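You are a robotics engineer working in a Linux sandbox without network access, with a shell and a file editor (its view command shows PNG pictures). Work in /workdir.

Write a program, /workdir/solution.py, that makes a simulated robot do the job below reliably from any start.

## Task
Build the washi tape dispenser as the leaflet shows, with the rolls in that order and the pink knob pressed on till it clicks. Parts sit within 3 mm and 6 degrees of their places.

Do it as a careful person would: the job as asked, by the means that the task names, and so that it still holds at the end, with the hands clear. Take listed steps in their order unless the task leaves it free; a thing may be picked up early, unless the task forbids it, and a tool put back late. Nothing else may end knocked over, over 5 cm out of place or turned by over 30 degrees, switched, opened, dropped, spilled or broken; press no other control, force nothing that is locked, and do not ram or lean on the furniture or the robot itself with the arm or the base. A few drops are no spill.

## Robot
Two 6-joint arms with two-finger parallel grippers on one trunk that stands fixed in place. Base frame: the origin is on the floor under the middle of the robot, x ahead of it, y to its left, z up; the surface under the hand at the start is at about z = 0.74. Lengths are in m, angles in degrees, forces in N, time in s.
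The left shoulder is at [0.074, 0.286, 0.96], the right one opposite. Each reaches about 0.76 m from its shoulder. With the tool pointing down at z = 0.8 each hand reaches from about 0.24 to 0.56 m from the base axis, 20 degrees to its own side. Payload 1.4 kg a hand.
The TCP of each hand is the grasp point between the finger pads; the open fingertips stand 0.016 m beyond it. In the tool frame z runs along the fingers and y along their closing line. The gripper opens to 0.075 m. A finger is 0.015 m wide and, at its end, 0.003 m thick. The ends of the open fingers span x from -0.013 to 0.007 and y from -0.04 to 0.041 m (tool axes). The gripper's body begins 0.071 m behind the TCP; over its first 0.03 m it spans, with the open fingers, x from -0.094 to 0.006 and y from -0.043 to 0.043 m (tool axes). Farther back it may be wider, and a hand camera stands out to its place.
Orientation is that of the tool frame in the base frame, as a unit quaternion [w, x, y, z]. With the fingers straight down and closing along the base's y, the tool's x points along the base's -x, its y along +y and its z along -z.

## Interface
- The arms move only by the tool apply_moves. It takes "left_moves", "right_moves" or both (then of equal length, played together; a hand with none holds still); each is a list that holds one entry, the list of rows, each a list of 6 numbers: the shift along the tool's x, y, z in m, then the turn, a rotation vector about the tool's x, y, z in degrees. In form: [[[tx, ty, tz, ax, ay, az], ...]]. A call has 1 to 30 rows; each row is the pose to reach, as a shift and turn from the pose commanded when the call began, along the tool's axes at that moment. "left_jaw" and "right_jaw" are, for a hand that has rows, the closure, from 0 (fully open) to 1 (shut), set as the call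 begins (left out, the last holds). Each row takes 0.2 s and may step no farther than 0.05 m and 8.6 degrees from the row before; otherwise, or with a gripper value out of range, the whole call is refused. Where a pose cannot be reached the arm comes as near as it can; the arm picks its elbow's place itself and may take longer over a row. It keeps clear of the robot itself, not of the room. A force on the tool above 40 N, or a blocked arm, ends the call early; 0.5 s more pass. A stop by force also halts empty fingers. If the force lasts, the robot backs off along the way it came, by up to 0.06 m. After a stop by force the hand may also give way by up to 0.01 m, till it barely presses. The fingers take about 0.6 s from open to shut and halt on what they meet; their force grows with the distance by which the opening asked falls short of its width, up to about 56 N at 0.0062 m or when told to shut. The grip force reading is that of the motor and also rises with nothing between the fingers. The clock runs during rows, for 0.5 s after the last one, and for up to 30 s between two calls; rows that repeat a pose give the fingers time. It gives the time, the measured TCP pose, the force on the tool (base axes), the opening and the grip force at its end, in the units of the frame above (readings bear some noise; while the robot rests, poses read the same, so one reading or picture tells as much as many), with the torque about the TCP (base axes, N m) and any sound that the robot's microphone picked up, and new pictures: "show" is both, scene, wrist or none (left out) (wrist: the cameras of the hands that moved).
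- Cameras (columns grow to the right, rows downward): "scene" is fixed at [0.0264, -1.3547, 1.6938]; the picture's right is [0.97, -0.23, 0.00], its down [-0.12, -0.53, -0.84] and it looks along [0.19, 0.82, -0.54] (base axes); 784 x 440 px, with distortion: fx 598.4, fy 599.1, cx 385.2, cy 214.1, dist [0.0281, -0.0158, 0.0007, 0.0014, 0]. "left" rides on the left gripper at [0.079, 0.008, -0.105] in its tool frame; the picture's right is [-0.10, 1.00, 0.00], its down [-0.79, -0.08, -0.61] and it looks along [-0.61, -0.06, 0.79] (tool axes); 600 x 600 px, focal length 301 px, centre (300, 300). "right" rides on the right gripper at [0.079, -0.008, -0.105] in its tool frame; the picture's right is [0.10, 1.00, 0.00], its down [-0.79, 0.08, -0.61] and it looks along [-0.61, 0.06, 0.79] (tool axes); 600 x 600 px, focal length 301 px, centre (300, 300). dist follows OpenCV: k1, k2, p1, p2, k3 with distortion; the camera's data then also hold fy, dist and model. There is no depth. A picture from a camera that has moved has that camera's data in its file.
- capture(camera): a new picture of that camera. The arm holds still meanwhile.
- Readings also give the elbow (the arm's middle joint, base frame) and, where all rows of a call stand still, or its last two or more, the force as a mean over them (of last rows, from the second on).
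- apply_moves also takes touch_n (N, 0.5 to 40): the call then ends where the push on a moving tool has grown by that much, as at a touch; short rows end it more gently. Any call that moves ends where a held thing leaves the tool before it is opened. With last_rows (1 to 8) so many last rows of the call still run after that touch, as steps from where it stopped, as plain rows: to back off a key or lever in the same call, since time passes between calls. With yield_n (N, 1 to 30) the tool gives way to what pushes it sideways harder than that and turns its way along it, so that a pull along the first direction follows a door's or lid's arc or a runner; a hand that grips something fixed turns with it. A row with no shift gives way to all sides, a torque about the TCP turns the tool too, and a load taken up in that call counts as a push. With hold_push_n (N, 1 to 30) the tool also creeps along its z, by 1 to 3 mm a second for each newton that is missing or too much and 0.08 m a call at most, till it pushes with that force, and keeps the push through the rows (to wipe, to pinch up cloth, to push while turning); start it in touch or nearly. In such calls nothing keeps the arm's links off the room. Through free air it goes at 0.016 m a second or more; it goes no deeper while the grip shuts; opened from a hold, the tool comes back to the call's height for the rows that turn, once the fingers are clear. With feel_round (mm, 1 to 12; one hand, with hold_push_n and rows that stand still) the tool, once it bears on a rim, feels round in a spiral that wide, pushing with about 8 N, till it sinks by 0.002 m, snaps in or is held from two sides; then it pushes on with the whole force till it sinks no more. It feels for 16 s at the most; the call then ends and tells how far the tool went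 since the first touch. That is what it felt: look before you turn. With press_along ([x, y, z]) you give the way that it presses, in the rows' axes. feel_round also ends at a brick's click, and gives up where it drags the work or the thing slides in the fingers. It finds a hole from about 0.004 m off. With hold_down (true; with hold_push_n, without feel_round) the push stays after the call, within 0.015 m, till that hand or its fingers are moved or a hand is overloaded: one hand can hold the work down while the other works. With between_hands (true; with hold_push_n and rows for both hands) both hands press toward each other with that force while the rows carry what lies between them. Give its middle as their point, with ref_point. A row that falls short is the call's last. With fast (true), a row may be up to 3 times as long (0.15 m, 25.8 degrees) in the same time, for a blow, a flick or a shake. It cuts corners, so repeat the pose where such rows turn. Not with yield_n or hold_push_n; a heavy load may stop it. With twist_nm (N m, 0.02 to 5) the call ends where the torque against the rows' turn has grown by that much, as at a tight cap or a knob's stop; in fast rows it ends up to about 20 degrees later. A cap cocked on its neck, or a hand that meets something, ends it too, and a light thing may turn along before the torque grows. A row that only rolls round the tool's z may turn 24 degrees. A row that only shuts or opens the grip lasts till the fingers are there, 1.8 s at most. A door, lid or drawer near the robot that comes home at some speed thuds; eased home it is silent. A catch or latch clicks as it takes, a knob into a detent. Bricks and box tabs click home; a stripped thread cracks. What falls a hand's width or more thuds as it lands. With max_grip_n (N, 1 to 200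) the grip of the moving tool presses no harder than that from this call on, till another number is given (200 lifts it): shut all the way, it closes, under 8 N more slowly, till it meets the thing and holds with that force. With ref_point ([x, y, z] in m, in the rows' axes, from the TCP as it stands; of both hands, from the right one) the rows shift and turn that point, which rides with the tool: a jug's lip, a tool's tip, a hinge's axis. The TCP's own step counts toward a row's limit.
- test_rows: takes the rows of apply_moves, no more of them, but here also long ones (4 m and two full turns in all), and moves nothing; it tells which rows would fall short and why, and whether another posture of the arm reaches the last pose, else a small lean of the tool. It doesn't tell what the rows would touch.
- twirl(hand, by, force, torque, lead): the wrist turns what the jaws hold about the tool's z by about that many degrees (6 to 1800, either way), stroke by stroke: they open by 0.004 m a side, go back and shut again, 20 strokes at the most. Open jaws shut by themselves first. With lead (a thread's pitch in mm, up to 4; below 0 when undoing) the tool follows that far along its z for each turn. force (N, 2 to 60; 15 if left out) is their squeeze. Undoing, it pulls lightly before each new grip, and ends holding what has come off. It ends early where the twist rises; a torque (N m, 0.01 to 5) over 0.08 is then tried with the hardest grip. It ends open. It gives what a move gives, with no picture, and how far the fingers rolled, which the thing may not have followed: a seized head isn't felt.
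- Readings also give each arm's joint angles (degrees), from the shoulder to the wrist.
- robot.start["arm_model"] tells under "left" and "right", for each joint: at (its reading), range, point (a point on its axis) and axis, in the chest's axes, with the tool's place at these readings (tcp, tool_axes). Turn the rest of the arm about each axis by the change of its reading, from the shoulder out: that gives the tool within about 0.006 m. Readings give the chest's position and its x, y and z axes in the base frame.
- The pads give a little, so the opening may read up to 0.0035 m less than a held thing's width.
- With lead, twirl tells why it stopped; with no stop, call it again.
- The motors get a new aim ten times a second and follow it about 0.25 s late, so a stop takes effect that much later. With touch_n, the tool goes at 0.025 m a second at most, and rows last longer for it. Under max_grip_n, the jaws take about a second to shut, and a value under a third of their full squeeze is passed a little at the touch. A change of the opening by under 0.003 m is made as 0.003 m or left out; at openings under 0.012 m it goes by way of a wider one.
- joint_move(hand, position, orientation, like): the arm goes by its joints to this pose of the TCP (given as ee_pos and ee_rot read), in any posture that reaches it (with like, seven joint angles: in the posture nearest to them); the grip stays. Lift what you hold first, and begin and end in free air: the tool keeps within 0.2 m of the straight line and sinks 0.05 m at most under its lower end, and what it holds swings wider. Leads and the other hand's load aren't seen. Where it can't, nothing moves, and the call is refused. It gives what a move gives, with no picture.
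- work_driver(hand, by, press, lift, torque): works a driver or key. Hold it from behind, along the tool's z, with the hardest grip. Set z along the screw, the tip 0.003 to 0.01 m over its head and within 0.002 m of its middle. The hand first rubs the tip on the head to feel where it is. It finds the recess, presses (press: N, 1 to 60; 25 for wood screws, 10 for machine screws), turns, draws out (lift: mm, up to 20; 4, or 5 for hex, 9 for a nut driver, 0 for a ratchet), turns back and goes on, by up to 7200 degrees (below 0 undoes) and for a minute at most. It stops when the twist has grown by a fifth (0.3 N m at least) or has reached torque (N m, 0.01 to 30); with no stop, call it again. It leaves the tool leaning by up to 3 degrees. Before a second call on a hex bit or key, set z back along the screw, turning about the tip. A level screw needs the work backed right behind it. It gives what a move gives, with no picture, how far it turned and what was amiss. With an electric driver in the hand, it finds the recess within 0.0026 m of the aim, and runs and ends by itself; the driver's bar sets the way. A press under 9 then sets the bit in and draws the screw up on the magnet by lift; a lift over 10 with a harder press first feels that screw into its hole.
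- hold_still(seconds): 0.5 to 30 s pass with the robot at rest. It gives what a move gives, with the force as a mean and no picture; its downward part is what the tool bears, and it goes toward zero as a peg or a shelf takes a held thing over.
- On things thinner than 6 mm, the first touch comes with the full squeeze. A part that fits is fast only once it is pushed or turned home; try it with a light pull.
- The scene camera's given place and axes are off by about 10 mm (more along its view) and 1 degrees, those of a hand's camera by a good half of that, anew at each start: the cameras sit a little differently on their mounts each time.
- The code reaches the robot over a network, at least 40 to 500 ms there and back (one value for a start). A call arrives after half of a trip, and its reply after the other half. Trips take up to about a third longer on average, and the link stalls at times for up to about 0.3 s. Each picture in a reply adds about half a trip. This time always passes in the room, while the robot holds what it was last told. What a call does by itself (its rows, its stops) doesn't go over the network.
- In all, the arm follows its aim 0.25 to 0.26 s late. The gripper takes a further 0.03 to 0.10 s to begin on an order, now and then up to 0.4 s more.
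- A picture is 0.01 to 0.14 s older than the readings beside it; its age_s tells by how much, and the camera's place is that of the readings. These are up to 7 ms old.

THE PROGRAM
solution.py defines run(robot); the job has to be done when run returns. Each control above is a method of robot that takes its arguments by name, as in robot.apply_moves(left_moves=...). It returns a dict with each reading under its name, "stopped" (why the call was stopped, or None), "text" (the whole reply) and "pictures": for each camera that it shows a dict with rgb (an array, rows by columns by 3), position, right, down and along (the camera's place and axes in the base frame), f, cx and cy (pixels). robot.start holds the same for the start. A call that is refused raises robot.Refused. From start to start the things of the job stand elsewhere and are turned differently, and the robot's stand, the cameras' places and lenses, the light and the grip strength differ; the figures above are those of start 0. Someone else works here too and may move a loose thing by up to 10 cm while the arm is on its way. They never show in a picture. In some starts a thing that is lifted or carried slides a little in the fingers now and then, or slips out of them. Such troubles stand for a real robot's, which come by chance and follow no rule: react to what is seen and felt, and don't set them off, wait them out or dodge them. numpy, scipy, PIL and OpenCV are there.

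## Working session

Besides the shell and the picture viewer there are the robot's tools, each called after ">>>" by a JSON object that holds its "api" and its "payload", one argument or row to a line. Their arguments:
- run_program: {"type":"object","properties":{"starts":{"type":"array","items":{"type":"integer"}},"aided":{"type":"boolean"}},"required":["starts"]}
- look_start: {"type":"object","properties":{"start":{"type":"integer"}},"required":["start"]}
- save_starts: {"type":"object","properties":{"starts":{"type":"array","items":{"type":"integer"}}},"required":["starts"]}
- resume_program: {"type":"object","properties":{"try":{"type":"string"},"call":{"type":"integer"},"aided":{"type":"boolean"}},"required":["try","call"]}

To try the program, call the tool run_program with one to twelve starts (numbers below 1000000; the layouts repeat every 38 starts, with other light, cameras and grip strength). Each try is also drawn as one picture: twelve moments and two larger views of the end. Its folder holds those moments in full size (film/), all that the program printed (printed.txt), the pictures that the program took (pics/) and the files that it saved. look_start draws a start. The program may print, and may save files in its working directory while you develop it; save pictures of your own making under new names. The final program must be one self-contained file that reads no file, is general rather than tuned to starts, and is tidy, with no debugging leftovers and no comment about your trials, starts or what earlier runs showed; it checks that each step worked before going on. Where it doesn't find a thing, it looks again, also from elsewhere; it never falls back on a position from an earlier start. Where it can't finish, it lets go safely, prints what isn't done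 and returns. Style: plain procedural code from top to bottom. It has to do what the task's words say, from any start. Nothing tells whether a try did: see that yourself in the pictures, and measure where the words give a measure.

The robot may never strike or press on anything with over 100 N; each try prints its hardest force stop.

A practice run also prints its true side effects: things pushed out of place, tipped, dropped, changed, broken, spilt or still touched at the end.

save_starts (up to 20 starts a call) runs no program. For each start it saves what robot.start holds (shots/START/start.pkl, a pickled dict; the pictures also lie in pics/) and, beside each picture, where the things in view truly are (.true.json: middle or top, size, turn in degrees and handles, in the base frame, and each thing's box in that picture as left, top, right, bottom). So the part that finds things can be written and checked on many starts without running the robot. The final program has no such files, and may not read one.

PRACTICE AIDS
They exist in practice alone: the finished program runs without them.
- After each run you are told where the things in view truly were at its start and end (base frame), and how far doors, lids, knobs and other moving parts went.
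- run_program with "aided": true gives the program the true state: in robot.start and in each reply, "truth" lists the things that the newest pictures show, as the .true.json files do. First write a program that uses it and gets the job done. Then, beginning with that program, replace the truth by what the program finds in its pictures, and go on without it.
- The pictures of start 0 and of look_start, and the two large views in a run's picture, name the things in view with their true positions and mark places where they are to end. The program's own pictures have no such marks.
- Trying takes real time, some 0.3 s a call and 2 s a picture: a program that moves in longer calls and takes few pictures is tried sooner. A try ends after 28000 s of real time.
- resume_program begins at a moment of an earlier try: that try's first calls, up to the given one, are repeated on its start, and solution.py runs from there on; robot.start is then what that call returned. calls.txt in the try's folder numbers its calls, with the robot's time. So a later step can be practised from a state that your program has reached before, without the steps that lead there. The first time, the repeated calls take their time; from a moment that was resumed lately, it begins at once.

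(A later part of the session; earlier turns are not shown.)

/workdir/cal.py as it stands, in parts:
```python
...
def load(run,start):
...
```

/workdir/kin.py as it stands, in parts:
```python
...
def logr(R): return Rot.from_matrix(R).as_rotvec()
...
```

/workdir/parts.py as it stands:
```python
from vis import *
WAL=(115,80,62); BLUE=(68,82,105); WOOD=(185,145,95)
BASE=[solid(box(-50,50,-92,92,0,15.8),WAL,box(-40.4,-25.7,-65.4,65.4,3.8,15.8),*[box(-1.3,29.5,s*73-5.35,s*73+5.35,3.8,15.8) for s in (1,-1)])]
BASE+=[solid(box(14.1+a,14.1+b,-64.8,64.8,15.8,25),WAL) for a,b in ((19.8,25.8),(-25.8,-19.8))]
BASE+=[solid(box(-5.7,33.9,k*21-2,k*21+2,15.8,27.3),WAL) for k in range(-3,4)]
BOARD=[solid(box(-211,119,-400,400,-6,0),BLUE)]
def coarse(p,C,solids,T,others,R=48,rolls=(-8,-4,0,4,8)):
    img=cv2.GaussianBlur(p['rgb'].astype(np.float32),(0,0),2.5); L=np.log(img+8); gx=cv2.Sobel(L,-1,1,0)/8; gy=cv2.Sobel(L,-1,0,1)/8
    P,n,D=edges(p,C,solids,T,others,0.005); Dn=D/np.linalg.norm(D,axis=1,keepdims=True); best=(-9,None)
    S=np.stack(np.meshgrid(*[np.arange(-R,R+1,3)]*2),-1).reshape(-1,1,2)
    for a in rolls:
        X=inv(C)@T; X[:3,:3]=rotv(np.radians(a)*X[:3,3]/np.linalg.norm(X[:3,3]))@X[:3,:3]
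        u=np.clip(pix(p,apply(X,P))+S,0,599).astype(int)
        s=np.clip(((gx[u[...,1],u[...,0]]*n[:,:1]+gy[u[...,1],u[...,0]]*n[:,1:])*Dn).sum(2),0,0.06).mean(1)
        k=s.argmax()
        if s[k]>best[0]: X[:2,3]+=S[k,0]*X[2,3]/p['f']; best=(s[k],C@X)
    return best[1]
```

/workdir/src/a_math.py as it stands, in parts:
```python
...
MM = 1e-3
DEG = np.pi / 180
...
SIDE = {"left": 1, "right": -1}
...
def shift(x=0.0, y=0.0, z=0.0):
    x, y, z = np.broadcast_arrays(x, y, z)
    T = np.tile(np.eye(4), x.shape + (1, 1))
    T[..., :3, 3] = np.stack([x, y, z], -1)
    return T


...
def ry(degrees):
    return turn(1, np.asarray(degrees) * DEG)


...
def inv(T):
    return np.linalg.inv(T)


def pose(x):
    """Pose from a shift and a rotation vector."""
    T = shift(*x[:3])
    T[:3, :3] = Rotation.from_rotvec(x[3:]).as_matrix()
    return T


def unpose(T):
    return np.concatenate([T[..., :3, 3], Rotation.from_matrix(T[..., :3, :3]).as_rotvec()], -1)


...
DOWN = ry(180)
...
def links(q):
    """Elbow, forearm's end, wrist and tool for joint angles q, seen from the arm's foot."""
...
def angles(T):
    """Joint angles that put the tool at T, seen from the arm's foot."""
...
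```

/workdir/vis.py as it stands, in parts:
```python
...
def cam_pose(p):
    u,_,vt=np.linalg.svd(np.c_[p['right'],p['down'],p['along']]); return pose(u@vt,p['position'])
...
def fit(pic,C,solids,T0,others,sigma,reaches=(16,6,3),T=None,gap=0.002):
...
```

>>> {"api": "run_program", "payload": {
  "starts": [29,4,23]
}}

```text
start 29: the program ran to its end; ended at 163 s after 152 calls; force stops 0; side effects: none; picture: runs/007_start29/film.png
truly, at the start (base frame, m): dispenser cheek middle [0.49, 0.15, 0.773], turned -90.0 degrees; dispenser cheek middle [0.49, -0.19, 0.773], turned -90.0 degrees; patterned roll middle [0.412, -0.317, 0.753], turned 129.0 degrees; patterned roll middle [0.466, 0.27, 0.753], turned 161.0 degrees; patterned roll middle [0.564, -0.228, 0.753], turned -139.0 degrees; patterned roll middle [0.735, 0.254, 0.753], turned -8.0 degrees; patterned roll middle [0.525, 0.075, 0.753], turned -116.0 degrees; patterned roll middle [0.616, 0.283, 0.753], turned 131.0 degrees; dowel middle [0.463, -0.019, 0.767], turned 0.0 degrees; tear bar middle [0.737, 0.083, 0.762], turned -71.0 degrees; end knob middle [0.547, -0.374, 0.755], turned 162.0 degrees
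truly, at the end (base frame, m): dispenser cheek middle [0.49, 0.15, 0.773], turned -90.0 degrees; dispenser cheek middle [0.49, -0.19, 0.773], turned -90.0 degrees; patterned roll middle [0.412, -0.317, 0.753], turned 129.0 degrees; patterned roll middle [0.466, 0.27, 0.753], turned 161.0 degrees; patterned roll middle [0.564, -0.228, 0.753], turned -139.0 degrees; patterned roll middle [0.735, 0.254, 0.753], turned -8.0 degrees; patterned roll middle [0.525, 0.075, 0.753], turned -116.0 degrees; patterned roll middle [0.616, 0.283, 0.753], turned 131.0 degrees; dowel middle [0.463, -0.019, 0.767], turned 0.0 degrees; tear bar middle [0.737, 0.083, 0.762], turned -71.0 degrees; end knob middle [0.547, -0.374, 0.755], turned 162.0 degrees
clock: 0.8
left_ee_pos: [0.29, 0.4203, 0.9867]
left_ee_rot: [0.002, -0.001, 1.0, 0.006]
left_contact_force: [-0.6, -0.5, 0.5]
left_torque: [0.01, 0.02, -0.02]
left_gripper_width: 0.0749
left_grasp_force: 0.1
left_joint angles: [-23.4, 5.5, 0.0, 97.2, 76.8, 90.6, -23.3]
left_elbow: [0.102, 0.318, 1.2229]
right_ee_pos: [0.2274, -0.498, 1.0292]
right_ee_rot: [0.001, 0.001, 1.0, -0.008]
right_contact_force: [-0.3, 0.1, 0.7]
right_torque: [-0.01, 0.0, -0.01]
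right_gripper_width: 0.0749
right_grasp_force: 0.0
right_joint angles: [-42.8, 4.0, 0.0, 89.2, 86.1, 90.6, -42.7]
right_elbow: [0.0881, -0.326, 1.223]
chest position: [-0.0, 0.0001, 0.9599]
chest axes: [[1.0, 0.0, 0.0], [0.0, 1.0, 0.0], [0.0, 0.0, 1.0]]
clock: 82.8
left_ee_pos: [0.2705, 0.4504, 0.9687]
left_ee_rot: [-0.001, 0.002, 1.0, 0.001]
left_contact_force: [-0.1, -0.1, -0.5]
left_torque: [0.04, 0.0, 0.02]
left_gripper_width: 0.0749
left_grasp_force: 0.0
left_joint angles: [-30.5, 5.2, 0.0, 101.8, 73.1, 90.2, -30.6]
left_elbow: [0.0979, 0.322, 1.2228]
right_ee_pos: [0.2274, -0.498, 1.0292]
right_ee_rot: [0.001, 0.001, 1.0, -0.008]
right_contact_force: [0.6, 0.0, 0.0]
right_torque: [-0.01, 0.0, 0.01]
right_gripper_width: 0.0749
right_grasp_force: 0.1
right_joint angles: [-42.8, 4.0, 0.0, 89.2, 86.1, 90.6, -42.7]
right_elbow: [0.0881, -0.326, 1.223]
chest position: [-0.0, 0.0001, 0.9599]
chest axes: [[1.0, 0.0, 0.0], [0.0, 1.0, 0.0], [0.0, 0.0, 1.0]]
clock: 162.9
left_ee_pos: [0.2706, 0.4509, 0.9689]
left_ee_rot: [0.0, 0.001, 1.0, 0.001]
left_contact_force: [-1.2, -0.5, -0.4]
left_torque: [-0.02, -0.01, 0.03]
left_gripper_width: 0.0749
left_grasp_force: 0.1
left_joint angles: [-30.6, 5.2, 0.0, 101.7, 73.1, 90.1, -30.7]
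left_elbow: [0.0979, 0.322, 1.2228]
right_ee_pos: [0.2715, -0.4498, 0.971]
right_ee_rot: [0.001, 0.003, 1.0, 0.003]
right_contact_force: [1.3, -0.2, 0.9]
right_torque: [-0.04, -0.02, -0.03]
right_gripper_width: 0.0749
right_grasp_force: 0.0
right_joint angles: [-30.6, 5.4, 0.0, 101.1, 73.6, 89.7, -30.3]
right_elbow: [0.0979, -0.3231, 1.2229]
right joints allow a turn about the tool's z of: [160.0, -90.0]
chest position: [-0.0, 0.0001, 0.9599]
chest axes: [[1.0, 0.0, 0.0], [0.0, 1.0, 0.0], [0.0, 0.0, 1.0]]

start 4: the program ran to its end; ended at 164 s after 152 calls; force stops 0; side effects: none; picture: runs/007_start4/film.png
truly, at the start (base frame, m): dispenser cheek middle [0.44, 0.1, 0.773], turned -90.0 degrees; dispenser cheek middle [0.44, -0.24, 0.773], turned -90.0 degrees; patterned roll middle [0.516, -0.343, 0.753], turned -116.0 degrees; patterned roll middle [0.408, 0.255, 0.753], turned -117.0 degrees; patterned roll middle [0.634, -0.395, 0.753], turned 175.0 degrees; patterned roll middle [0.636, 0.288, 0.753], turned -84.0 degrees; patterned roll middle [0.674, -0.057, 0.753], turned 143.0 degrees; patterned roll middle [0.37, 0.134, 0.753], turned -157.0 degrees; dowel middle [0.413, -0.069, 0.767], turned 0.0 degrees; tear bar middle [0.373, -0.319, 0.762], turned 51.0 degrees; end knob middle [0.366, -0.083, 0.755], turned -178.0 degrees
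truly, at the end (base frame, m): dispenser cheek middle [0.44, 0.1, 0.773], turned -90.0 degrees; dispenser cheek middle [0.44, -0.24, 0.773], turned -90.0 degrees; patterned roll middle [0.516, -0.343, 0.753], turned -116.0 degrees; patterned roll middle [0.408, 0.255, 0.753], turned -117.0 degrees; patterned roll middle [0.634, -0.395, 0.753], turned 175.0 degrees; patterned roll middle [0.636, 0.288, 0.753], turned -84.0 degrees; patterned roll middle [0.674, -0.057, 0.753], turned 143.0 degrees; patterned roll middle [0.37, 0.134, 0.753], turned -157.0 degrees; dowel middle [0.413, -0.069, 0.767], turned 0.0 degrees; tear bar middle [0.373, -0.319, 0.762], turned 51.0 degrees; end knob middle [0.366, -0.083, 0.755], turned -178.0 degrees
clock: 0.8
left_ee_pos: [0.2945, 0.408, 0.9656]
left_ee_rot: [0.0, -0.001, 1.0, 0.006]
left_contact_force: [0.1, -0.3, -0.7]
left_torque: [0.0, 0.03, -0.01]
left_gripper_width: 0.075
left_grasp_force: 0.1
left_joint angles: [-20.9, 5.7, 0.0, 101.9, 72.2, 90.6, -20.8]
left_elbow: [0.1032, 0.3161, 1.223]
right_ee_pos: [0.2177, -0.5092, 0.9655]
right_ee_rot: [-0.002, 0.001, 1.0, -0.009]
right_contact_force: [-0.3, 0.1, 0.4]
right_torque: [0.0, 0.02, -0.01]
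right_gripper_width: 0.075
right_grasp_force: 0.0
right_joint angles: [-45.6, 3.6, 0.0, 104.2, 71.6, 90.8, -45.5]
right_elbow: [0.0861, -0.3261, 1.2231]
chest position: [0.0001, 0.0, 0.96]
chest axes: [[1.0, 0.0, 0.0], [0.0, 1.0, 0.0], [0.0, 0.0, 1.0]]
clock: 83.3
left_ee_pos: [0.2702, 0.451, 0.9687]
left_ee_rot: [-0.002, -0.001, 1.0, 0.002]
left_contact_force: [-0.1, 0.1, 0.5]
left_torque: [0.01, 0.01, 0.02]
left_gripper_width: 0.075
left_grasp_force: 0.0
left_joint angles: [-30.6, 5.2, 0.0, 101.8, 73.1, 90.3, -30.5]
left_elbow: [0.0982, 0.322, 1.2231]
right_ee_pos: [0.2178, -0.5092, 0.9655]
right_ee_rot: [-0.002, 0.001, 1.0, -0.009]
right_contact_force: [-1.1, -0.1, -0.1]
right_torque: [0.02, -0.02, 0.02]
right_gripper_width: 0.075
right_grasp_force: 0.0
right_joint angles: [-45.6, 3.6, 0.0, 104.2, 71.6, 90.8, -45.5]
right_elbow: [0.0859, -0.326, 1.223]
chest position: [0.0001, 0.0, 0.96]
chest axes: [[1.0, 0.0, 0.0], [0.0, 1.0, 0.0], [0.0, 0.0, 1.0]]
clock: 164.3
left_ee_pos: [0.2694, 0.451, 0.9692]
left_ee_rot: [-0.001, 0.0, 1.0, 0.002]
left_contact_force: [0.3, 0.4, 0.1]
left_torque: [0.01, 0.02, 0.01]
left_gripper_width: 0.075
left_grasp_force: 0.0
left_joint angles: [-30.7, 5.0, 0.0, 101.9, 73.2, 90.2, -30.6]
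left_elbow: [0.0969, 0.3221, 1.2231]
right_ee_pos: [0.272, -0.4489, 0.9683]
right_ee_rot: [0.004, 0.0, 1.0, 0.002]
right_contact_force: [0.9, -1.0, 0.6]
right_torque: [0.01, -0.02, -0.03]
right_gripper_width: 0.075
right_grasp_force: 0.0
right_joint angles: [-30.3, 5.1, 0.0, 101.8, 72.9, 89.7, -30.3]
right_elbow: [0.0971, -0.3221, 1.223]
right joints allow a turn about the tool's z of: [160.0, -90.0]
chest position: [0.0001, 0.0, 0.96]
chest axes: [[1.0, 0.0, 0.0], [0.0, 1.0, 0.0], [0.0, 0.0, 1.0]]

start 23: the program ran to its end; ended at 189 s after 152 calls; force stops 0; side effects: none; picture: runs/007_start23/film.png
truly, at the start (base frame, m): dispenser cheek middle [0.49, 0.25, 0.773], turned -90.0 degrees; dispenser cheek middle [0.49, -0.09, 0.773], turned -90.0 degrees; patterned roll middle [0.561, -0.187, 0.753], turned -62.0 degrees; patterned roll middle [0.565, 0.446, 0.753], turned -137.0 degrees; patterned roll middle [0.619, -0.27, 0.753], turned 7.0 degrees; patterned roll middle [0.72, 0.106, 0.753], turned 118.0 degrees; patterned roll middle [0.433, -0.166, 0.753], turned 33.0 degrees; patterned roll middle [0.736, 0.304, 0.753], turned 133.0 degrees; dowel middle [0.463, 0.081, 0.767], turned 0.0 degrees; tear bar middle [0.52, 0.158, 0.762], turned 103.0 degrees; end knob middle [0.468, -0.234, 0.755], turned -42.0 degrees
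truly, at the end (base frame, m): dispenser cheek middle [0.49, 0.25, 0.773], turned -90.0 degrees; dispenser cheek middle [0.49, -0.09, 0.773], turned -90.0 degrees; patterned roll middle [0.561, -0.187, 0.753], turned -62.0 degrees; patterned roll middle [0.565, 0.446, 0.753], turned -137.0 degrees; patterned roll middle [0.619, -0.27, 0.753], turned 7.0 degrees; patterned roll middle [0.72, 0.106, 0.753], turned 118.0 degrees; patterned roll middle [0.433, -0.166, 0.753], turned 33.0 degrees; patterned roll middle [0.736, 0.304, 0.753], turned 133.0 degrees; dowel middle [0.463, 0.081, 0.767], turned 0.0 degrees; tear bar middle [0.52, 0.158, 0.762], turned 103.0 degrees; end knob middle [0.468, -0.234, 0.755], turned -42.0 degrees
clock: 0.9
left_ee_pos: [0.2796, 0.4371, 0.993]
left_ee_rot: [0.002, 0.0, 1.0, 0.005]
left_contact_force: [0.4, 0.5, -0.3]
left_torque: [0.01, 0.01, -0.02]
left_gripper_width: 0.075
left_grasp_force: 0.0
left_joint angles: [-27.2, 5.0, 0.0, 96.4, 78.1, 90.5, -27.2]
left_elbow: [0.0979, 0.32, 1.2231]
right_ee_pos: [0.2422, -0.4846, 0.9649]
right_ee_rot: [0.001, 0.001, 1.0, -0.006]
right_contact_force: [0.0, 0.3, -0.9]
right_torque: [0.02, 0.0, 0.01]
right_gripper_width: 0.075
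right_grasp_force: 0.1
right_joint angles: [-38.9, 3.9, 0.0, 104.0, 71.6, 90.5, -38.9]
right_elbow: [0.09, -0.324, 1.2231]
chest position: [-0.0002, 0.0001, 0.96]
chest axes: [[1.0, 0.0, 0.0], [0.0, 1.0, 0.0], [0.0, 0.0, 1.0]]
clock: 95.6
left_ee_pos: [0.2693, 0.4495, 0.9703]
left_ee_rot: [0.0, -0.001, 1.0, 0.001]
left_contact_force: [-0.2, 0.4, -0.7]
left_torque: [0.0, -0.02, 0.0]
left_gripper_width: 0.075
left_grasp_force: 0.0
left_joint angles: [-30.5, 4.8, 0.0, 101.8, 73.4, 90.1, -30.4]
left_elbow: [0.0959, 0.321, 1.2232]
right_ee_pos: [0.242, -0.4846, 0.9649]
right_ee_rot: [0.001, 0.001, 1.0, -0.006]
right_contact_force: [0.2, 0.6, 0.5]
right_torque: [0.03, -0.01, 0.04]
right_gripper_width: 0.075
right_grasp_force: 0.1
right_joint angles: [-39.0, 3.9, 0.0, 104.0, 71.6, 90.5, -38.9]
right_elbow: [0.089, -0.3239, 1.2229]
chest position: [-0.0002, 0.0001, 0.96]
chest axes: [[1.0, 0.0, 0.0], [0.0, 1.0, 0.0], [0.0, 0.0, 1.0]]
clock: 188.7
left_ee_pos: [0.2688, 0.4496, 0.9705]
left_ee_rot: [0.0, -0.001, 1.0, 0.001]
left_contact_force: [0.9, 0.3, -0.1]
left_torque: [-0.02, -0.01, 0.02]
left_gripper_width: 0.075
left_grasp_force: 0.1
left_joint angles: [-30.6, 4.7, 0.0, 101.8, 73.4, 90.0, -30.5]
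left_elbow: [0.0959, 0.321, 1.2232]
right_ee_pos: [0.2718, -0.4495, 0.9698]
right_ee_rot: [-0.001, 0.001, 1.0, 0.002]
right_contact_force: [1.4, -0.7, 0.9]
right_torque: [-0.01, -0.01, 0.0]
right_gripper_width: 0.075
right_grasp_force: 0.0
right_joint angles: [-30.3, 5.5, 0.0, 101.1, 73.6, 89.9, -30.3]
right_elbow: [0.099, -0.323, 1.223]
right joints allow a turn about the tool's z of: [160.0, -90.0]
chest position: [-0.0002, 0.0001, 0.96]
chest axes: [[1.0, 0.0, 0.0], [0.0, 1.0, 0.0], [0.0, 0.0, 1.0]]
```

```bash
cd /workdir && cat > /tmp/t.py <<'EOF'
import pickle,numpy as np
np.set_printoptions(precision=2,suppress=True,linewidth=170)
import matplotlib; matplotlib.use('Agg'); import matplotlib.pyplot as plt
fig,ax=plt.subplots(6,3,figsize=(18,12))
for c,s in enumerate((29,4,23)):
    L=pickle.load(open(f'runs/007_start{s}/log.pkl','rb'))
    qc=np.degrees([l['qc'] for l in L]); q=np.degrees([l['q'] for l in L])
    for j in range(6):
        d=np.r_[0,np.diff(qc[:,j])]; e=(q-qc)[:,j]
        ax[j,c].plot(e,'k-',lw=.4); ax[j,c].scatter(range(len(e)),e,c=np.where(d>0,'r','b'),s=np.where(abs(d)>0.8,25,6)); ax[j,c].grid()
plt.tight_layout(); plt.savefig('v/m.png',dpi=80)
EOF
python3 /tmp/t.py
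```

```text
Traceback (most recent call last):
  File "/tmp/t.py", line 3, in <module>
    import matplotlib; matplotlib.use('Agg'); import matplotlib.pyplot as plt
    ^^^^^^^^^^^^^^^^^
ModuleNotFoundError: No module named 'matplotlib'
```

```bash
cd /workdir && cat > /tmp/t.py <<'EOF'
import pickle,numpy as np
np.set_printoptions(precision=2,suppress=True,linewidth=170)
for c,s in enumerate((29,4,23)):
    L=pickle.load(open(f'runs/007_start{s}/log.pkl','rb'))
    qc=np.degrees([l['qc'] for l in L]); q=np.degrees([l['q'] for l in L]); e=q-qc; d=np.diff(qc,axis=0,prepend=qc[:1])
    for b in (0,37,75,112):
        i=np.arange(b+1,b+13); up=np.where(d[i]>1.0,e[i],np.nan); dn=np.where(d[i]<-1.0,e[i],np.nan)
        print(s,b,'half',(np.nanmean(dn,0)-np.nanmean(up,0))/2,'mid',(np.nanmean(dn,0)+np.nanmean(up,0))/2,'sd',np.sqrt((np.nanvar(up,0)+np.nanvar(dn,0))/2))
    if s==29:
        print(np.c_[d,e][13:37])
EOF
python3 /tmp/t.py
```

```text
29 0 half [0.15 0.4  0.27 0.22 0.11 0.2 ] mid [ 0.05  0.03  0.19 -0.05 -0.16  0.04] sd [0.09 0.15 0.2  0.21 0.07 0.16]
29 37 half [0.16 0.44 0.16 0.34 0.18 0.18] mid [ 0.02 -0.06  0.13 -0.25  0.    0.  ] sd [0.14 0.04 0.16 0.37 0.19 0.15]
29 75 half [0.18 0.4  0.29 0.32 0.21 0.27] mid [-0.05  0.11 -0.09  0.14 -0.03 -0.02] sd [0.12 0.1  0.14 0.1  0.19 0.07]
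29 112 half [0.15 0.52 0.2  0.38 0.35 0.29] mid [ 0.08  0.02  0.07  0.09 -0.11 -0.07] sd [0.1  0.07 0.19 0.29 0.11 0.13]
[[ 1.65 -2.06  0.52  2.12 -0.35 -1.84 -0.29  0.39 -0.06 -0.32  0.03  0.26]
 [ 0.15  0.15 -0.15  0.15  0.3   0.3  -0.08  0.28  0.12 -0.43 -0.2  -0.07]
 [ 0.15  0.15 -0.15  0.15  0.3   0.3  -0.3   0.16  0.03  0.08 -0.07 -0.  ]
 [ 0.15  0.15 -0.15  0.15  0.3   0.3  -0.22 -0.07  0.23 -0.07 -0.03 -0.12]
 [ 0.15  0.15 -0.15  0.15  0.3   0.3  -0.12 -0.19  0.37 -0.23 -0.37 -0.43]
 [ 0.15  0.15 -0.15  0.15  0.3   0.3  -0.2  -0.22  0.31 -0.09 -0.03 -0.3 ]
 [ 0.15  0.15 -0.15  0.15  0.3   0.3  -0.16 -0.12  0.    0.08 -0.17 -0.11]
 [ 0.15  0.15 -0.15  0.15  0.3   0.3  -0.28 -0.09  0.06  0.07 -0.22 -0.24]
 [ 0.15  0.15 -0.15  0.15  0.3   0.3  -0.1  -0.21  0.22 -0.25 -0.31 -0.33]
 [ 0.15  0.15 -0.15  0.15  0.3   0.3  -0.09 -0.15  0.15  0.05 -0.33 -0.23]
 [-0.15 -0.15  0.15 -0.15 -0.3  -0.3   0.02  0.01 -0.03  0.23 -0.16 -0.11]
 [-0.15 -0.15  0.15 -0.15 -0.3  -0.3   0.06  0.06  0.13 -0.17  0.01  0.08]
 [-0.15 -0.15  0.15 -0.15 -0.3  -0.3   0.09  0.15  0.15 -0.12  0.21  0.4 ]
 [-0.15 -0.15  0.15 -0.15 -0.3  -0.3   0.08  0.17  0.13 -0.08  0.24  0.2 ]
 [-0.15 -0.15  0.15 -0.15 -0.3  -0.3   0.12  0.22 -0.02  0.06  0.27  0.18]
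 [-0.15 -0.15  0.15 -0.15 -0.3  -0.3  -0.06  0.29 -0.12  0.02  0.46  0.24]
 [-0.15 -0.15  0.15 -0.15 -0.3  -0.3   0.09  0.32 -0.17  0.09  0.13  0.16]
 [-0.15 -0.15  0.15 -0.15 -0.3  -0.3   0.06  0.31 -0.23  0.1   0.32  0.42]
 [-0.15 -0.15  0.15 -0.15 -0.3  -0.3  -0.02  0.27 -0.16  0.12  0.49  0.39]
 [-0.15 -0.15  0.15 -0.15 -0.3  -0.3   0.09  0.36 -0.2   0.24  0.16  0.24]
 [-0.15 -0.15  0.15 -0.15 -0.3  -0.3   0.11  0.29 -0.09  0.12  0.46  0.55]
 [-0.15 -0.15  0.15 -0.15 -0.3  -0.3   0.    0.35 -0.14  0.16  0.36  0.24]
 [-0.15 -0.15  0.15 -0.15 -0.3  -0.3  -0.03  0.21 -0.03  0.02  0.18  0.33]
 [-0.15 -0.15  0.15 -0.15 -0.3  -0.3   0.08  0.35 -0.14  0.16  0.19  0.12]]
4 0 half [0.24 0.38 0.25 0.13 0.23 0.22] mid [-0.18 -0.04  0.3  -0.09  0.06  0.09] sd [0.15 0.13 0.23 0.14 0.13 0.1 ]
4 37 half [0.12 0.35 0.3  0.56 0.24 0.23] mid [ 0.11 -0.03  0.22 -0.38 -0.08 -0.  ] sd [0.11 0.21 0.24 0.12 0.14 0.19]
4 75 half [0.21 0.4  0.24 0.4  0.29 0.21] mid [-0.   -0.01  0.06 -0.02 -0.02 -0.03] sd [0.11 0.27 0.33 0.2  0.06 0.2 ]
4 112 half [0.13 0.36 0.18 0.32 0.24 0.2 ] mid [ 0.01 -0.11  0.19 -0.03 -0.09 -0.  ] sd [0.13 0.12 0.23 0.28 0.16 0.1 ]
23 0 half [0.16 0.34 0.27 0.25 0.18 0.15] mid [-0.07 -0.05  0.15 -0.04  0.04  0.05] sd [0.08 0.15 0.14 0.11 0.11 0.13]
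23 37 half [0.19 0.41 0.33 0.39 0.12 0.26] mid [ 0.07 -0.03  0.12  0.07 -0.13 -0.15] sd [0.14 0.15 0.32 0.18 0.13 0.14]
23 75 half [0.14 0.38 0.19 0.33 0.25 0.2 ] mid [ 0.05  0.07  0.03  0.11 -0.04  0.02] sd [0.07 0.1  0.16 0.1  0.05 0.11]
23 112 half [0.17 0.43 0.2  0.18 0.26 0.15] mid [-0.01  0.05  0.14 -0.02 -0.1   0.07] sd [0.07 0.16 0.23 0.16 0.14 0.13]
```

```bash
cd /workdir && cat > solution.py <<'EOF'
exec(open('/workdir/src/a_math.py').read())
import pickle
def run(robot):
    rng=np.random.default_rng(0); log=[]
    def tcp(r,h):
        w,x,y,z=r[h+'_ee_rot']; T=shift(*r[h+'_ee_pos']); T[:3,:3]=Rotation.from_quat([x,y,z,w]).as_matrix(); return T
    r=robot.start
    for h in ['left']:
        F=shift(0.06,0.3*SIDE[h],0.96); cmd=tcp(r,h)
        x,y,z,w=Rotation.from_matrix(cmd[:3,:3]).as_quat()
        r=robot.joint_move(hand=h,position=cmd[:3,3].tolist(),orientation=[w,x,y,z])
        qc=angles(inv(F)@cmd)
        def go(q,hold=1,snap=True):
            nonlocal cmd,qc,r
            n=1
            while True:
                Ts=F@links(np.linspace(qc,q,n+1))[3]; d=unpose(inv(Ts[:-1])@Ts[1:])
                if np.linalg.norm(d[:,:3],axis=1).max()<0.045 and np.linalg.norm(d[:,3:],axis=1).max()<8*DEG: break
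                n+=1
            rows=(unpose(inv(cmd)@Ts[1:])/([1]*3+[DEG]*3)).tolist(); rows+=rows[-1:]*hold
            r=robot.apply_moves(**{h+'_moves':[rows]}); cmd=Ts[-1]; qc=q
            if r['stopped']: print(r['stopped'])
            if snap: log.append(dict(h=h,cmd=cmd,qc=q,T=tcp(r,h),q=angles(inv(F)@tcp(r,h)),j=r[h+'_joint angles'],pic=robot.capture(camera=h)['pictures'][h]))
        go(angles(inv(F)@shift(0.5,0.08,0.95)@ry(-20)@DOWN),snap=False)
        T=shift(0.53,0.08,0.81)@ry(-20)@DOWN; q=angles(inv(F)@T); go(q)
        for d in [0.06]*10+[-0.06]*14:
            q=q+d*DEG*np.array([1,0,0,0,0,0]); go(q)
        for d in [0]*3: go(q)
        T=F@links(q)[3]
        for d in [-0.7]*8+[0.7]*14:
            T=shift(z=d*MM)@T; go(angles(inv(F)@T))
        for d in [0.7]*10+[-0.7]*10:
            T=shift(x=d*MM)@T; go(angles(inv(F)@T))
    pickle.dump(log,open('log.pkl','wb'))
EOF
```

```text
(no output)
```

>>> {"api": "run_program", "payload": {
  "starts": [1]
}}

```text
start 1: the program ran to its end; ended at 115 s after 142 calls; force stops 0; side effects: none; picture: runs/008_start1/film.png
truly, at the start (base frame, m): dispenser cheek middle [0.39, 0.25, 0.773], turned -90.0 degrees; dispenser cheek middle [0.39, -0.09, 0.773], turned -90.0 degrees; patterned roll middle [0.325, -0.256, 0.753], turned 31.0 degrees; patterned roll middle [0.428, 0.192, 0.753], turned 81.0 degrees; patterned roll middle [0.399, -0.15, 0.753], turned -178.0 degrees; patterned roll middle [0.373, 0.323, 0.753], turned 53.0 degrees; patterned roll middle [0.571, -0.187, 0.753], turned 29.0 degrees; patterned roll middle [0.545, 0.399, 0.753], turned 166.0 degrees; dowel middle [0.363, 0.081, 0.767], turned 0.0 degrees; tear bar middle [0.425, 0.08, 0.762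], turned -90.0 degrees; end knob middle [0.631, 0.005, 0.755], turned 28.0 degrees; taping board middle [0.48, 0.08, 0.751], turned -90.0 degrees; dispenser base middle [0.526, 0.08, 0.76], turned -90.0 degrees
truly, at the end (base frame, m): dispenser cheek middle [0.39, 0.25, 0.773], turned -90.0 degrees; dispenser cheek middle [0.39, -0.09, 0.773], turned -90.0 degrees; patterned roll middle [0.325, -0.256, 0.753], turned 31.0 degrees; patterned roll middle [0.428, 0.192, 0.753], turned 81.0 degrees; patterned roll middle [0.399, -0.15, 0.753], turned -178.0 degrees; patterned roll middle [0.373, 0.323, 0.753], turned 53.0 degrees; patterned roll middle [0.571, -0.187, 0.753], turned 29.0 degrees; patterned roll middle [0.545, 0.399, 0.753], turned 166.0 degrees; dowel middle [0.363, 0.081, 0.767], turned 0.0 degrees; tear bar middle [0.425, 0.08, 0.762], turned -90.0 degrees; end knob middle [0.631, 0.005, 0.755], turned 28.0 degrees; dispenser base middle [0.526, 0.08, 0.76], turned -90.0 degrees; taping board middle [0.48, 0.08, 0.751], turned -90.0 degrees; tape dispenser leaflet middle [0.825, 0.089, 0.873], turned -90.0 degrees
```

```bash
cd /workdir && cat > /tmp/t.py <<'EOF'
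import sys; sys.path.insert(0,'/workdir')
from parts import *
import pickle
np.set_printoptions(precision=2,suppress=True,linewidth=170)
L=pickle.load(open('runs/008_start1/log.pkl','rb')); B=pose(p=[.526,.08,.746])
C0=cam_pose(L[0]['pic']); M=inv(L[0]['T'])@C0
T=coarse(L[0]['pic'],C0,BASE,B,[(BOARD,B)]); T=fit(L[0]['pic'],C0,BASE,B,[(BOARD,T)],[.02]*3+[.1]*3,(16,10,6,3,3),T=T)['T']
out=[]
for l in L:
    C=l['T']@M; r=fit(l['pic'],C,BASE,T,[(BOARD,T)],[.02]*3+[.1]*3,(10,6,3,3))
    V=T@inv(r['T'])@C@inv(M)
    out.append(np.r_[(l['cmd'][:3,3]-L[0]['T'][:3,3])*1000,(l['T'][:3,3]-L[0]['T'][:3,3])*1000,(V[:3,3]-L[0]['T'][:3,3])*1000,np.degrees(logr(l['T'][:3,:3]@L[0]['T'][:3,:3].T)),np.degrees(logr(V[:3,:3]@L[0]['T'][:3,:3].T))])
np.set_printoptions(formatter={'float':lambda x:f'{x:5.1f}'},threshold=10000)
print('cmd | read | vision | read rot | vision rot'); print(np.array(out))
EOF
python3 /tmp/t.py
```

```text
cmd | read | vision | read rot | vision rot
[[ -0.3   2.9  -4.1   0.0   0.0   0.0  -0.0   0.0   0.0   0.0   0.0   0.0  -0.0  -0.0  -0.0]
 [ -0.1   3.4  -4.1   0.6   0.4  -0.3   0.1   0.3  -0.1   0.0   0.0   0.0   0.0   0.0   0.0]
 [  0.2   3.9  -4.1   0.7   1.6  -0.3   0.4   1.2  -0.2   0.0   0.0   0.0   0.0   0.0   0.0]
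 [  0.4   4.4  -4.1   1.1   2.3  -0.5   0.7   2.1  -0.3   0.0   0.0   0.0   0.0   0.0   0.0]
 [  0.6   4.9  -4.1   1.7   2.8  -0.7   1.1   2.9  -0.4   0.0   0.0   0.0   0.0   0.0   0.0]
 [  0.8   5.4  -4.1   1.9   3.5  -0.6   1.4   3.6  -0.5   0.0   0.0   0.0   0.1   0.1   0.0]
 [  1.1   5.9  -4.1   1.8   3.6  -0.7   1.3   3.7  -0.6   0.0   0.0   0.0   0.1   0.1   0.1]
 [  1.3   6.4  -4.1   2.0   4.6  -1.4   1.5   4.5  -1.1   0.0   0.0   0.0   0.1   0.1   0.1]
 [  1.5   6.8  -4.1   2.5   5.3  -1.3   1.8   5.4  -1.1   0.0   0.0   0.0   0.1   0.1   0.1]
 [  1.8   7.3  -4.1   0.3   6.5  -5.6  -0.3   6.3  -4.9   0.3   0.2   0.3   0.2   0.4   0.3]
 [  2.0   7.8  -4.1   1.2   7.0  -4.0   0.2   6.7  -4.4   0.2   0.2   0.3   0.1   0.3   0.3]
 [  1.8   7.3  -4.1   0.9   6.6  -4.4   0.2   6.7  -4.4   0.2   0.2   0.3   0.2   0.3   0.3]
 [  1.5   6.8  -4.1   1.0   6.3  -4.3   0.3   6.7  -4.3   0.2   0.2   0.2   0.1   0.3   0.3]
 [  1.3   6.4  -4.1   0.9   5.9  -4.2   0.3   6.7  -4.3   0.2   0.1   0.3   0.1   0.3   0.3]
 [  1.1   5.9  -4.1   0.8   5.9  -4.3   0.3   6.7  -4.3   0.2   0.1   0.3   0.1   0.3   0.3]
 [  0.8   5.4  -4.1   0.4   5.2  -4.0   0.4   6.7  -4.0   0.2   0.2   0.2   0.1   0.3   0.3]
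 [  0.6   4.9  -4.1   0.4   5.2  -4.0   0.5   6.7  -4.0   0.2   0.2   0.2   0.1   0.3   0.3]
 [  0.4   4.4  -4.1   0.9   4.2  -3.0   1.0   6.3  -3.0   0.2   0.1   0.2   0.1   0.2   0.3]
 [  0.2   3.9  -4.1   1.0   4.5  -3.1   1.0   6.3  -3.0   0.2   0.2   0.2   0.1   0.2   0.3]
 [ -0.1   3.4  -4.1   1.0   3.9  -2.8   1.2   6.2  -2.7   0.2   0.1   0.2   0.1   0.2   0.3]
 [ -0.3   2.9  -4.1   1.0   3.9  -2.8   1.2   6.1  -2.7   0.2   0.1   0.2   0.1   0.2   0.3]
 [ -0.5   2.4  -4.1   1.0   3.0  -2.7   1.2   5.3  -3.1   0.0  -0.0  -0.2   0.1   0.1   0.1]
 [ -0.8   1.9  -4.1  -0.1   3.4  -3.7   0.5   5.4  -3.8   0.2   0.1  -0.2   0.2   0.2   0.1]
 [ -1.0   1.4  -4.1  -0.3   2.6  -3.6   0.3   4.8  -3.8   0.2   0.1  -0.3   0.1   0.2   0.0]
 [ -1.2   0.9  -4.1  -0.4   2.5  -3.6   0.2   4.8  -3.8   0.2   0.1  -0.3   0.1   0.2   0.0]
 [ -1.2   0.9  -4.1  -0.4   2.5  -3.6   0.2   4.7  -3.8   0.2   0.1  -0.3   0.2   0.2   0.0]
 [ -1.2   0.9  -4.1  -0.4   2.5  -3.6   0.1   4.7  -3.9   0.2   0.2  -0.3   0.1   0.3   0.0]
 [ -1.2   0.9  -4.1  -0.5   2.4  -3.6   0.1   4.6  -3.9   0.2   0.2  -0.3   0.2   0.2   0.0]
 [ -1.2   0.9  -4.8  -0.5   2.4  -3.7   0.1   4.5  -3.9   0.2   0.2  -0.3   0.2   0.2  -0.0]
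 [ -1.2   0.9  -5.5  -0.3   2.2  -3.8   0.3   4.4  -3.9   0.2   0.1  -0.3   0.1   0.2  -0.0]
 [ -1.2   0.9  -6.2  -0.3   2.2  -3.8   0.3   4.3  -3.9   0.2   0.1  -0.3   0.1   0.2  -0.0]
 [ -1.2   0.9  -6.9  -0.2   1.4  -4.5   0.3   3.6  -4.7   0.2  -0.0  -0.3   0.1   0.1  -0.1]
 [ -1.2   0.9  -7.6  -0.1   1.3  -4.7   0.3   3.5  -4.7   0.2  -0.0  -0.3   0.1   0.1  -0.1]
 [ -1.2   0.9  -8.3  -0.2   1.3  -4.7   0.3   3.5  -4.8   0.2  -0.0  -0.3   0.1   0.1  -0.1]
 [ -1.2   0.9  -9.0  -0.3   1.3  -5.6   0.3   3.4  -5.3   0.1  -0.0  -0.3   0.1   0.0  -0.1]
 [ -1.2   0.9  -9.7  -0.1   1.2  -5.7   0.5   3.3  -5.4   0.1  -0.1  -0.3   0.0   0.0  -0.1]
 [ -1.2   0.9  -9.0  -0.2   1.2  -5.8   0.4   3.3  -5.4   0.1  -0.1  -0.3   0.0   0.0  -0.1]
 [ -1.2   0.9  -8.3  -0.2   1.1  -5.8   0.4   3.3  -5.5   0.1  -0.1  -0.3   0.0   0.0  -0.1]
 [ -1.2   0.9  -7.6  -0.2   1.1  -5.8   0.4   3.2  -5.5   0.1  -0.1  -0.3   0.1   0.0  -0.1]
 [ -1.2   0.9  -6.9  -0.3   1.1  -5.8   0.4   3.2  -5.5   0.1  -0.1  -0.3   0.0   0.0  -0.1]
 [ -1.2   0.9  -6.2  -0.3   1.1  -5.8   0.3   3.2  -5.5   0.1  -0.1  -0.3   0.1   0.0  -0.1]
 [ -1.2   0.9  -5.5  -0.6   1.1  -5.5  -0.1   3.3  -5.5   0.2  -0.0  -0.4   0.1   0.1  -0.1]
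 [ -1.2   0.9  -4.8  -0.7   1.2  -5.7  -0.1   3.3  -5.5   0.2  -0.0  -0.4   0.1   0.1  -0.1]
 [ -1.2   0.9  -4.1  -0.8   1.6  -5.4  -0.4   3.3  -5.5   0.2   0.1  -0.4   0.1   0.2  -0.1]
 [ -1.2   0.9  -3.4  -1.1   1.7  -5.4  -0.7   3.4  -5.6   0.2   0.1  -0.4   0.2   0.3  -0.1]
 [ -1.2   0.9  -2.7  -1.6   1.7  -5.2  -1.1   3.6  -5.6   0.3   0.1  -0.4   0.2   0.4  -0.1]
 [ -1.2   0.9  -2.0  -1.6   1.7  -5.2  -1.1   3.5  -5.6   0.3   0.1  -0.4   0.2   0.4  -0.2]
 [ -1.2   0.9  -1.3  -1.9   1.8  -4.8  -1.4   3.6  -5.2   0.3   0.2  -0.3   0.2   0.4  -0.2]
 [ -1.2   0.9  -0.6  -2.0   2.5  -4.5  -2.1   3.8  -5.0   0.3   0.4  -0.4   0.3   0.6  -0.2]
 [ -1.2   0.9   0.1  -2.4   2.2  -4.6  -2.3   3.9  -4.8   0.3   0.5  -0.4   0.3   0.6  -0.2]
 [ -0.5   0.9   0.1  -2.2   1.9  -3.8  -1.9   3.6  -3.8   0.3   0.4  -0.4   0.3   0.6  -0.2]
 [  0.2   0.9   0.1  -0.8   1.8  -1.6  -0.6   3.1  -1.8   0.3   0.2  -0.4   0.2   0.4  -0.2]
 [  0.9   0.9   0.1   0.5   0.9   0.3   0.8   2.5   0.4   0.2   0.1  -0.4   0.1   0.1  -0.2]
 [  1.6   0.9   0.1   2.0   2.0   1.8   1.8   2.0   1.9   0.0  -0.1  -0.2   0.0  -0.0  -0.2]
 [  2.3   0.9   0.1   1.8   0.8   1.9   1.8   2.0   1.9   0.1  -0.1  -0.3   0.0  -0.0  -0.2]
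 [  3.0   0.9   0.1   2.5   0.2   1.9   2.8   1.6   2.3   0.1  -0.1  -0.3   0.0  -0.1  -0.2]
 [  3.7   0.9   0.1   3.8   0.2   3.0   3.9   1.2   3.1   0.1  -0.2  -0.3  -0.0  -0.1  -0.2]
 [  4.4   0.9   0.1   5.1   0.2   3.1   4.9   0.8   3.2   0.1  -0.2  -0.3  -0.0  -0.2  -0.2]
 [  5.1   0.9   0.1   5.1   0.2   3.1   4.9   0.8   3.2   0.1  -0.2  -0.3  -0.0  -0.2  -0.2]
 [  5.8   0.9   0.1   6.0   0.0   3.0   5.9   0.4   3.2   0.1  -0.2  -0.3  -0.0  -0.2  -0.2]
 [  5.1   0.9   0.1   6.1   0.0   3.0   5.9   0.4   3.2   0.1  -0.2  -0.3  -0.0  -0.2  -0.2]
 [  4.4   0.9   0.1   4.8   0.3   1.8   4.9   0.9   1.5   0.1  -0.1  -0.3   0.1   0.0  -0.2]
 [  3.7   0.9   0.1   4.1   0.3   0.7   4.1   1.2   0.7   0.2   0.1  -0.4   0.1   0.2  -0.2]
 [  3.0   0.9   0.1   2.2   0.8  -1.0   2.5   1.9  -1.3   0.3   0.4  -0.3   0.3   0.4  -0.2]
 [  2.3   0.9   0.1   1.1   1.3  -2.0   1.3   2.4  -2.4   0.3   0.5  -0.4   0.3   0.6  -0.2]
 [  1.6   0.9   0.1   1.1   1.3  -2.1   1.3   2.4  -2.3   0.3   0.5  -0.4   0.3   0.6  -0.2]
 [  0.9   0.9   0.1  -0.4   1.6  -2.2  -0.3   3.1  -2.4   0.4   0.6  -0.4   0.4   0.7  -0.2]
 [  0.2   0.9   0.1  -0.8   1.4  -2.3  -0.5   3.2  -2.5   0.4   0.6  -0.4   0.4   0.7  -0.2]
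 [ -0.5   0.9   0.1  -1.7   1.8  -2.3  -1.3   3.4  -2.6   0.4   0.6  -0.5   0.4   0.7  -0.2]
 [ -1.2   0.9   0.1  -2.1   1.7  -3.1  -1.8   3.6  -3.5   0.4   0.6  -0.4   0.3   0.7  -0.2]]
```

```bash
cd /workdir && cat > /tmp/t.py <<'EOF'
import pickle,numpy as np,cv2
ims=[]
for s in (0,29,6,13):
    p=pickle.load(open(f'shots/{s}/start.pkl','rb'))['pictures']['scene']
    im=cv2.resize((255*(p['rgb'][...,::-1]/255.)**0.55).astype(np.uint8),None,fx=1,fy=1)
    def pr(P):
        d=np.array(P)-p['position']; z=d@p['along']; return (int(d@p['right']/z*p['f']+p['cx']),int(d@p['down']/z*p['f']+p['cy']))
    for z,c in ((0.86,(0,255,0)),(0.80,(0,255,255))):
        q=[pr([x,y,z]) for x,y in ((-0.08,-0.4),(0.13,-0.4),(0.13,0.4),(-0.08,0.4))]
        cv2.polylines(im,[np.array(q)],True,c,1)
    ims.append(im)
cv2.imwrite('v/m.jpg',np.vstack([np.hstack(ims[:2]),np.hstack(ims[2:])]))
EOF
python3 /tmp/t.py
```

```text
(no output)
```

View /workdir/v/m.jpg

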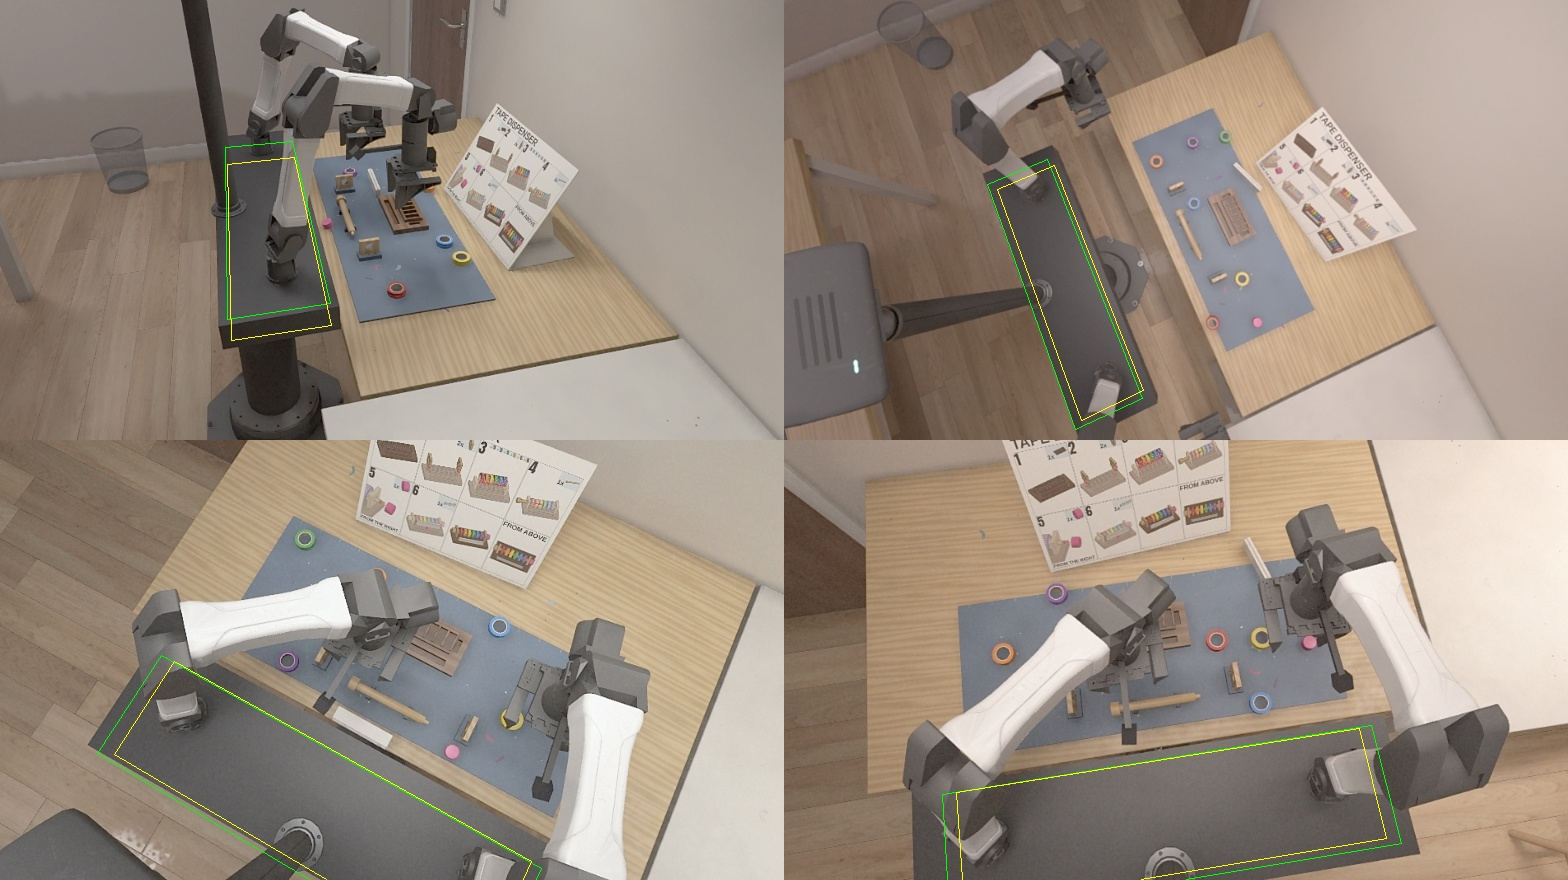

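```bash
cd /workdir && cat > /tmp/t.py <<'EOF'
import pickle,numpy as np
from scipy.optimize import least_squares
obs=[(0,219,322,0,-1),(0,338,305,1,-1),(29,201,171,0,1),(29,269,146,1,1),(29,373,403,1,-1),(6,88,305,0,1),(6,160,206,1,1),(13,600,274,1,-1),(13,636,414,0,-1),(13,130,354,1,1)]
P={s:pickle.load(open(f'shots/{s}/start.pkl','rb'))['pictures']['scene'] for s in (0,29,6,13)}
def res(x):
    r=[]
    for s,u,v,f,sg in obs:
        p=P[s]; d=np.array([x[f],sg*x[2],x[3]])-p['position']; z=d@p['along']; r+=[d@p['right']/z*p['f']+p['cx']-u,d@p['down']/z*p['f']+p['cy']-v]
    return r
r=least_squares(res,[-.08,.13,.4,.86]); print(r.x,np.round(r.fun))
EOF
python3 /tmp/t.py
cat > /tmp/t2.py <<'EOF'
import pickle,numpy as np,cv2,json,glob
rows=[]
for s in (0,2,5,7,11,13,17,21,24,28):
    ims=[]
    for h in ('left','right'):
        p=pickle.load(open(f'shots/{s}/start.pkl','rb'))['pictures'][h]
        d=json.load(open(f'shots/{s}/pics/000_{h}.true.json'))
        for t in (d if isinstance(d,list) else d['things']):
            if 'box' in t and t['name'] in('patterned roll','end knob','tear bar','dispenser cheek'):
                x0,y0,x1,y1=t['box']; c=((x0+x1)/2,(y0+y1)/2); n=int(max(x1-x0,y1-y0)*1.7)
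                if n>40 and 20<c[0]<580 and 20<c[1]<420: ims.append(cv2.resize(cv2.getRectSubPix(p['rgb'],(n,n),c),(120,120),interpolation=cv2.INTER_CUBIC)[::-1,::-1,::-1])
    ims=(ims+[np.zeros((120,120,3),np.uint8)]*11)[:11]; rows.append(np.hstack(ims))
cv2.imwrite('v/m.jpg',np.vstack(rows))
EOF
python3 /tmp/t2.py
```

```text
[-0.08706148  0.14613303  0.42537244  0.87111884] [ 4.  2.  2.  2. -4.  7. -5.  4. -7.  3. -8.  5. -7. -5.  1.  0. -1. -8.
 11. -7.]
```

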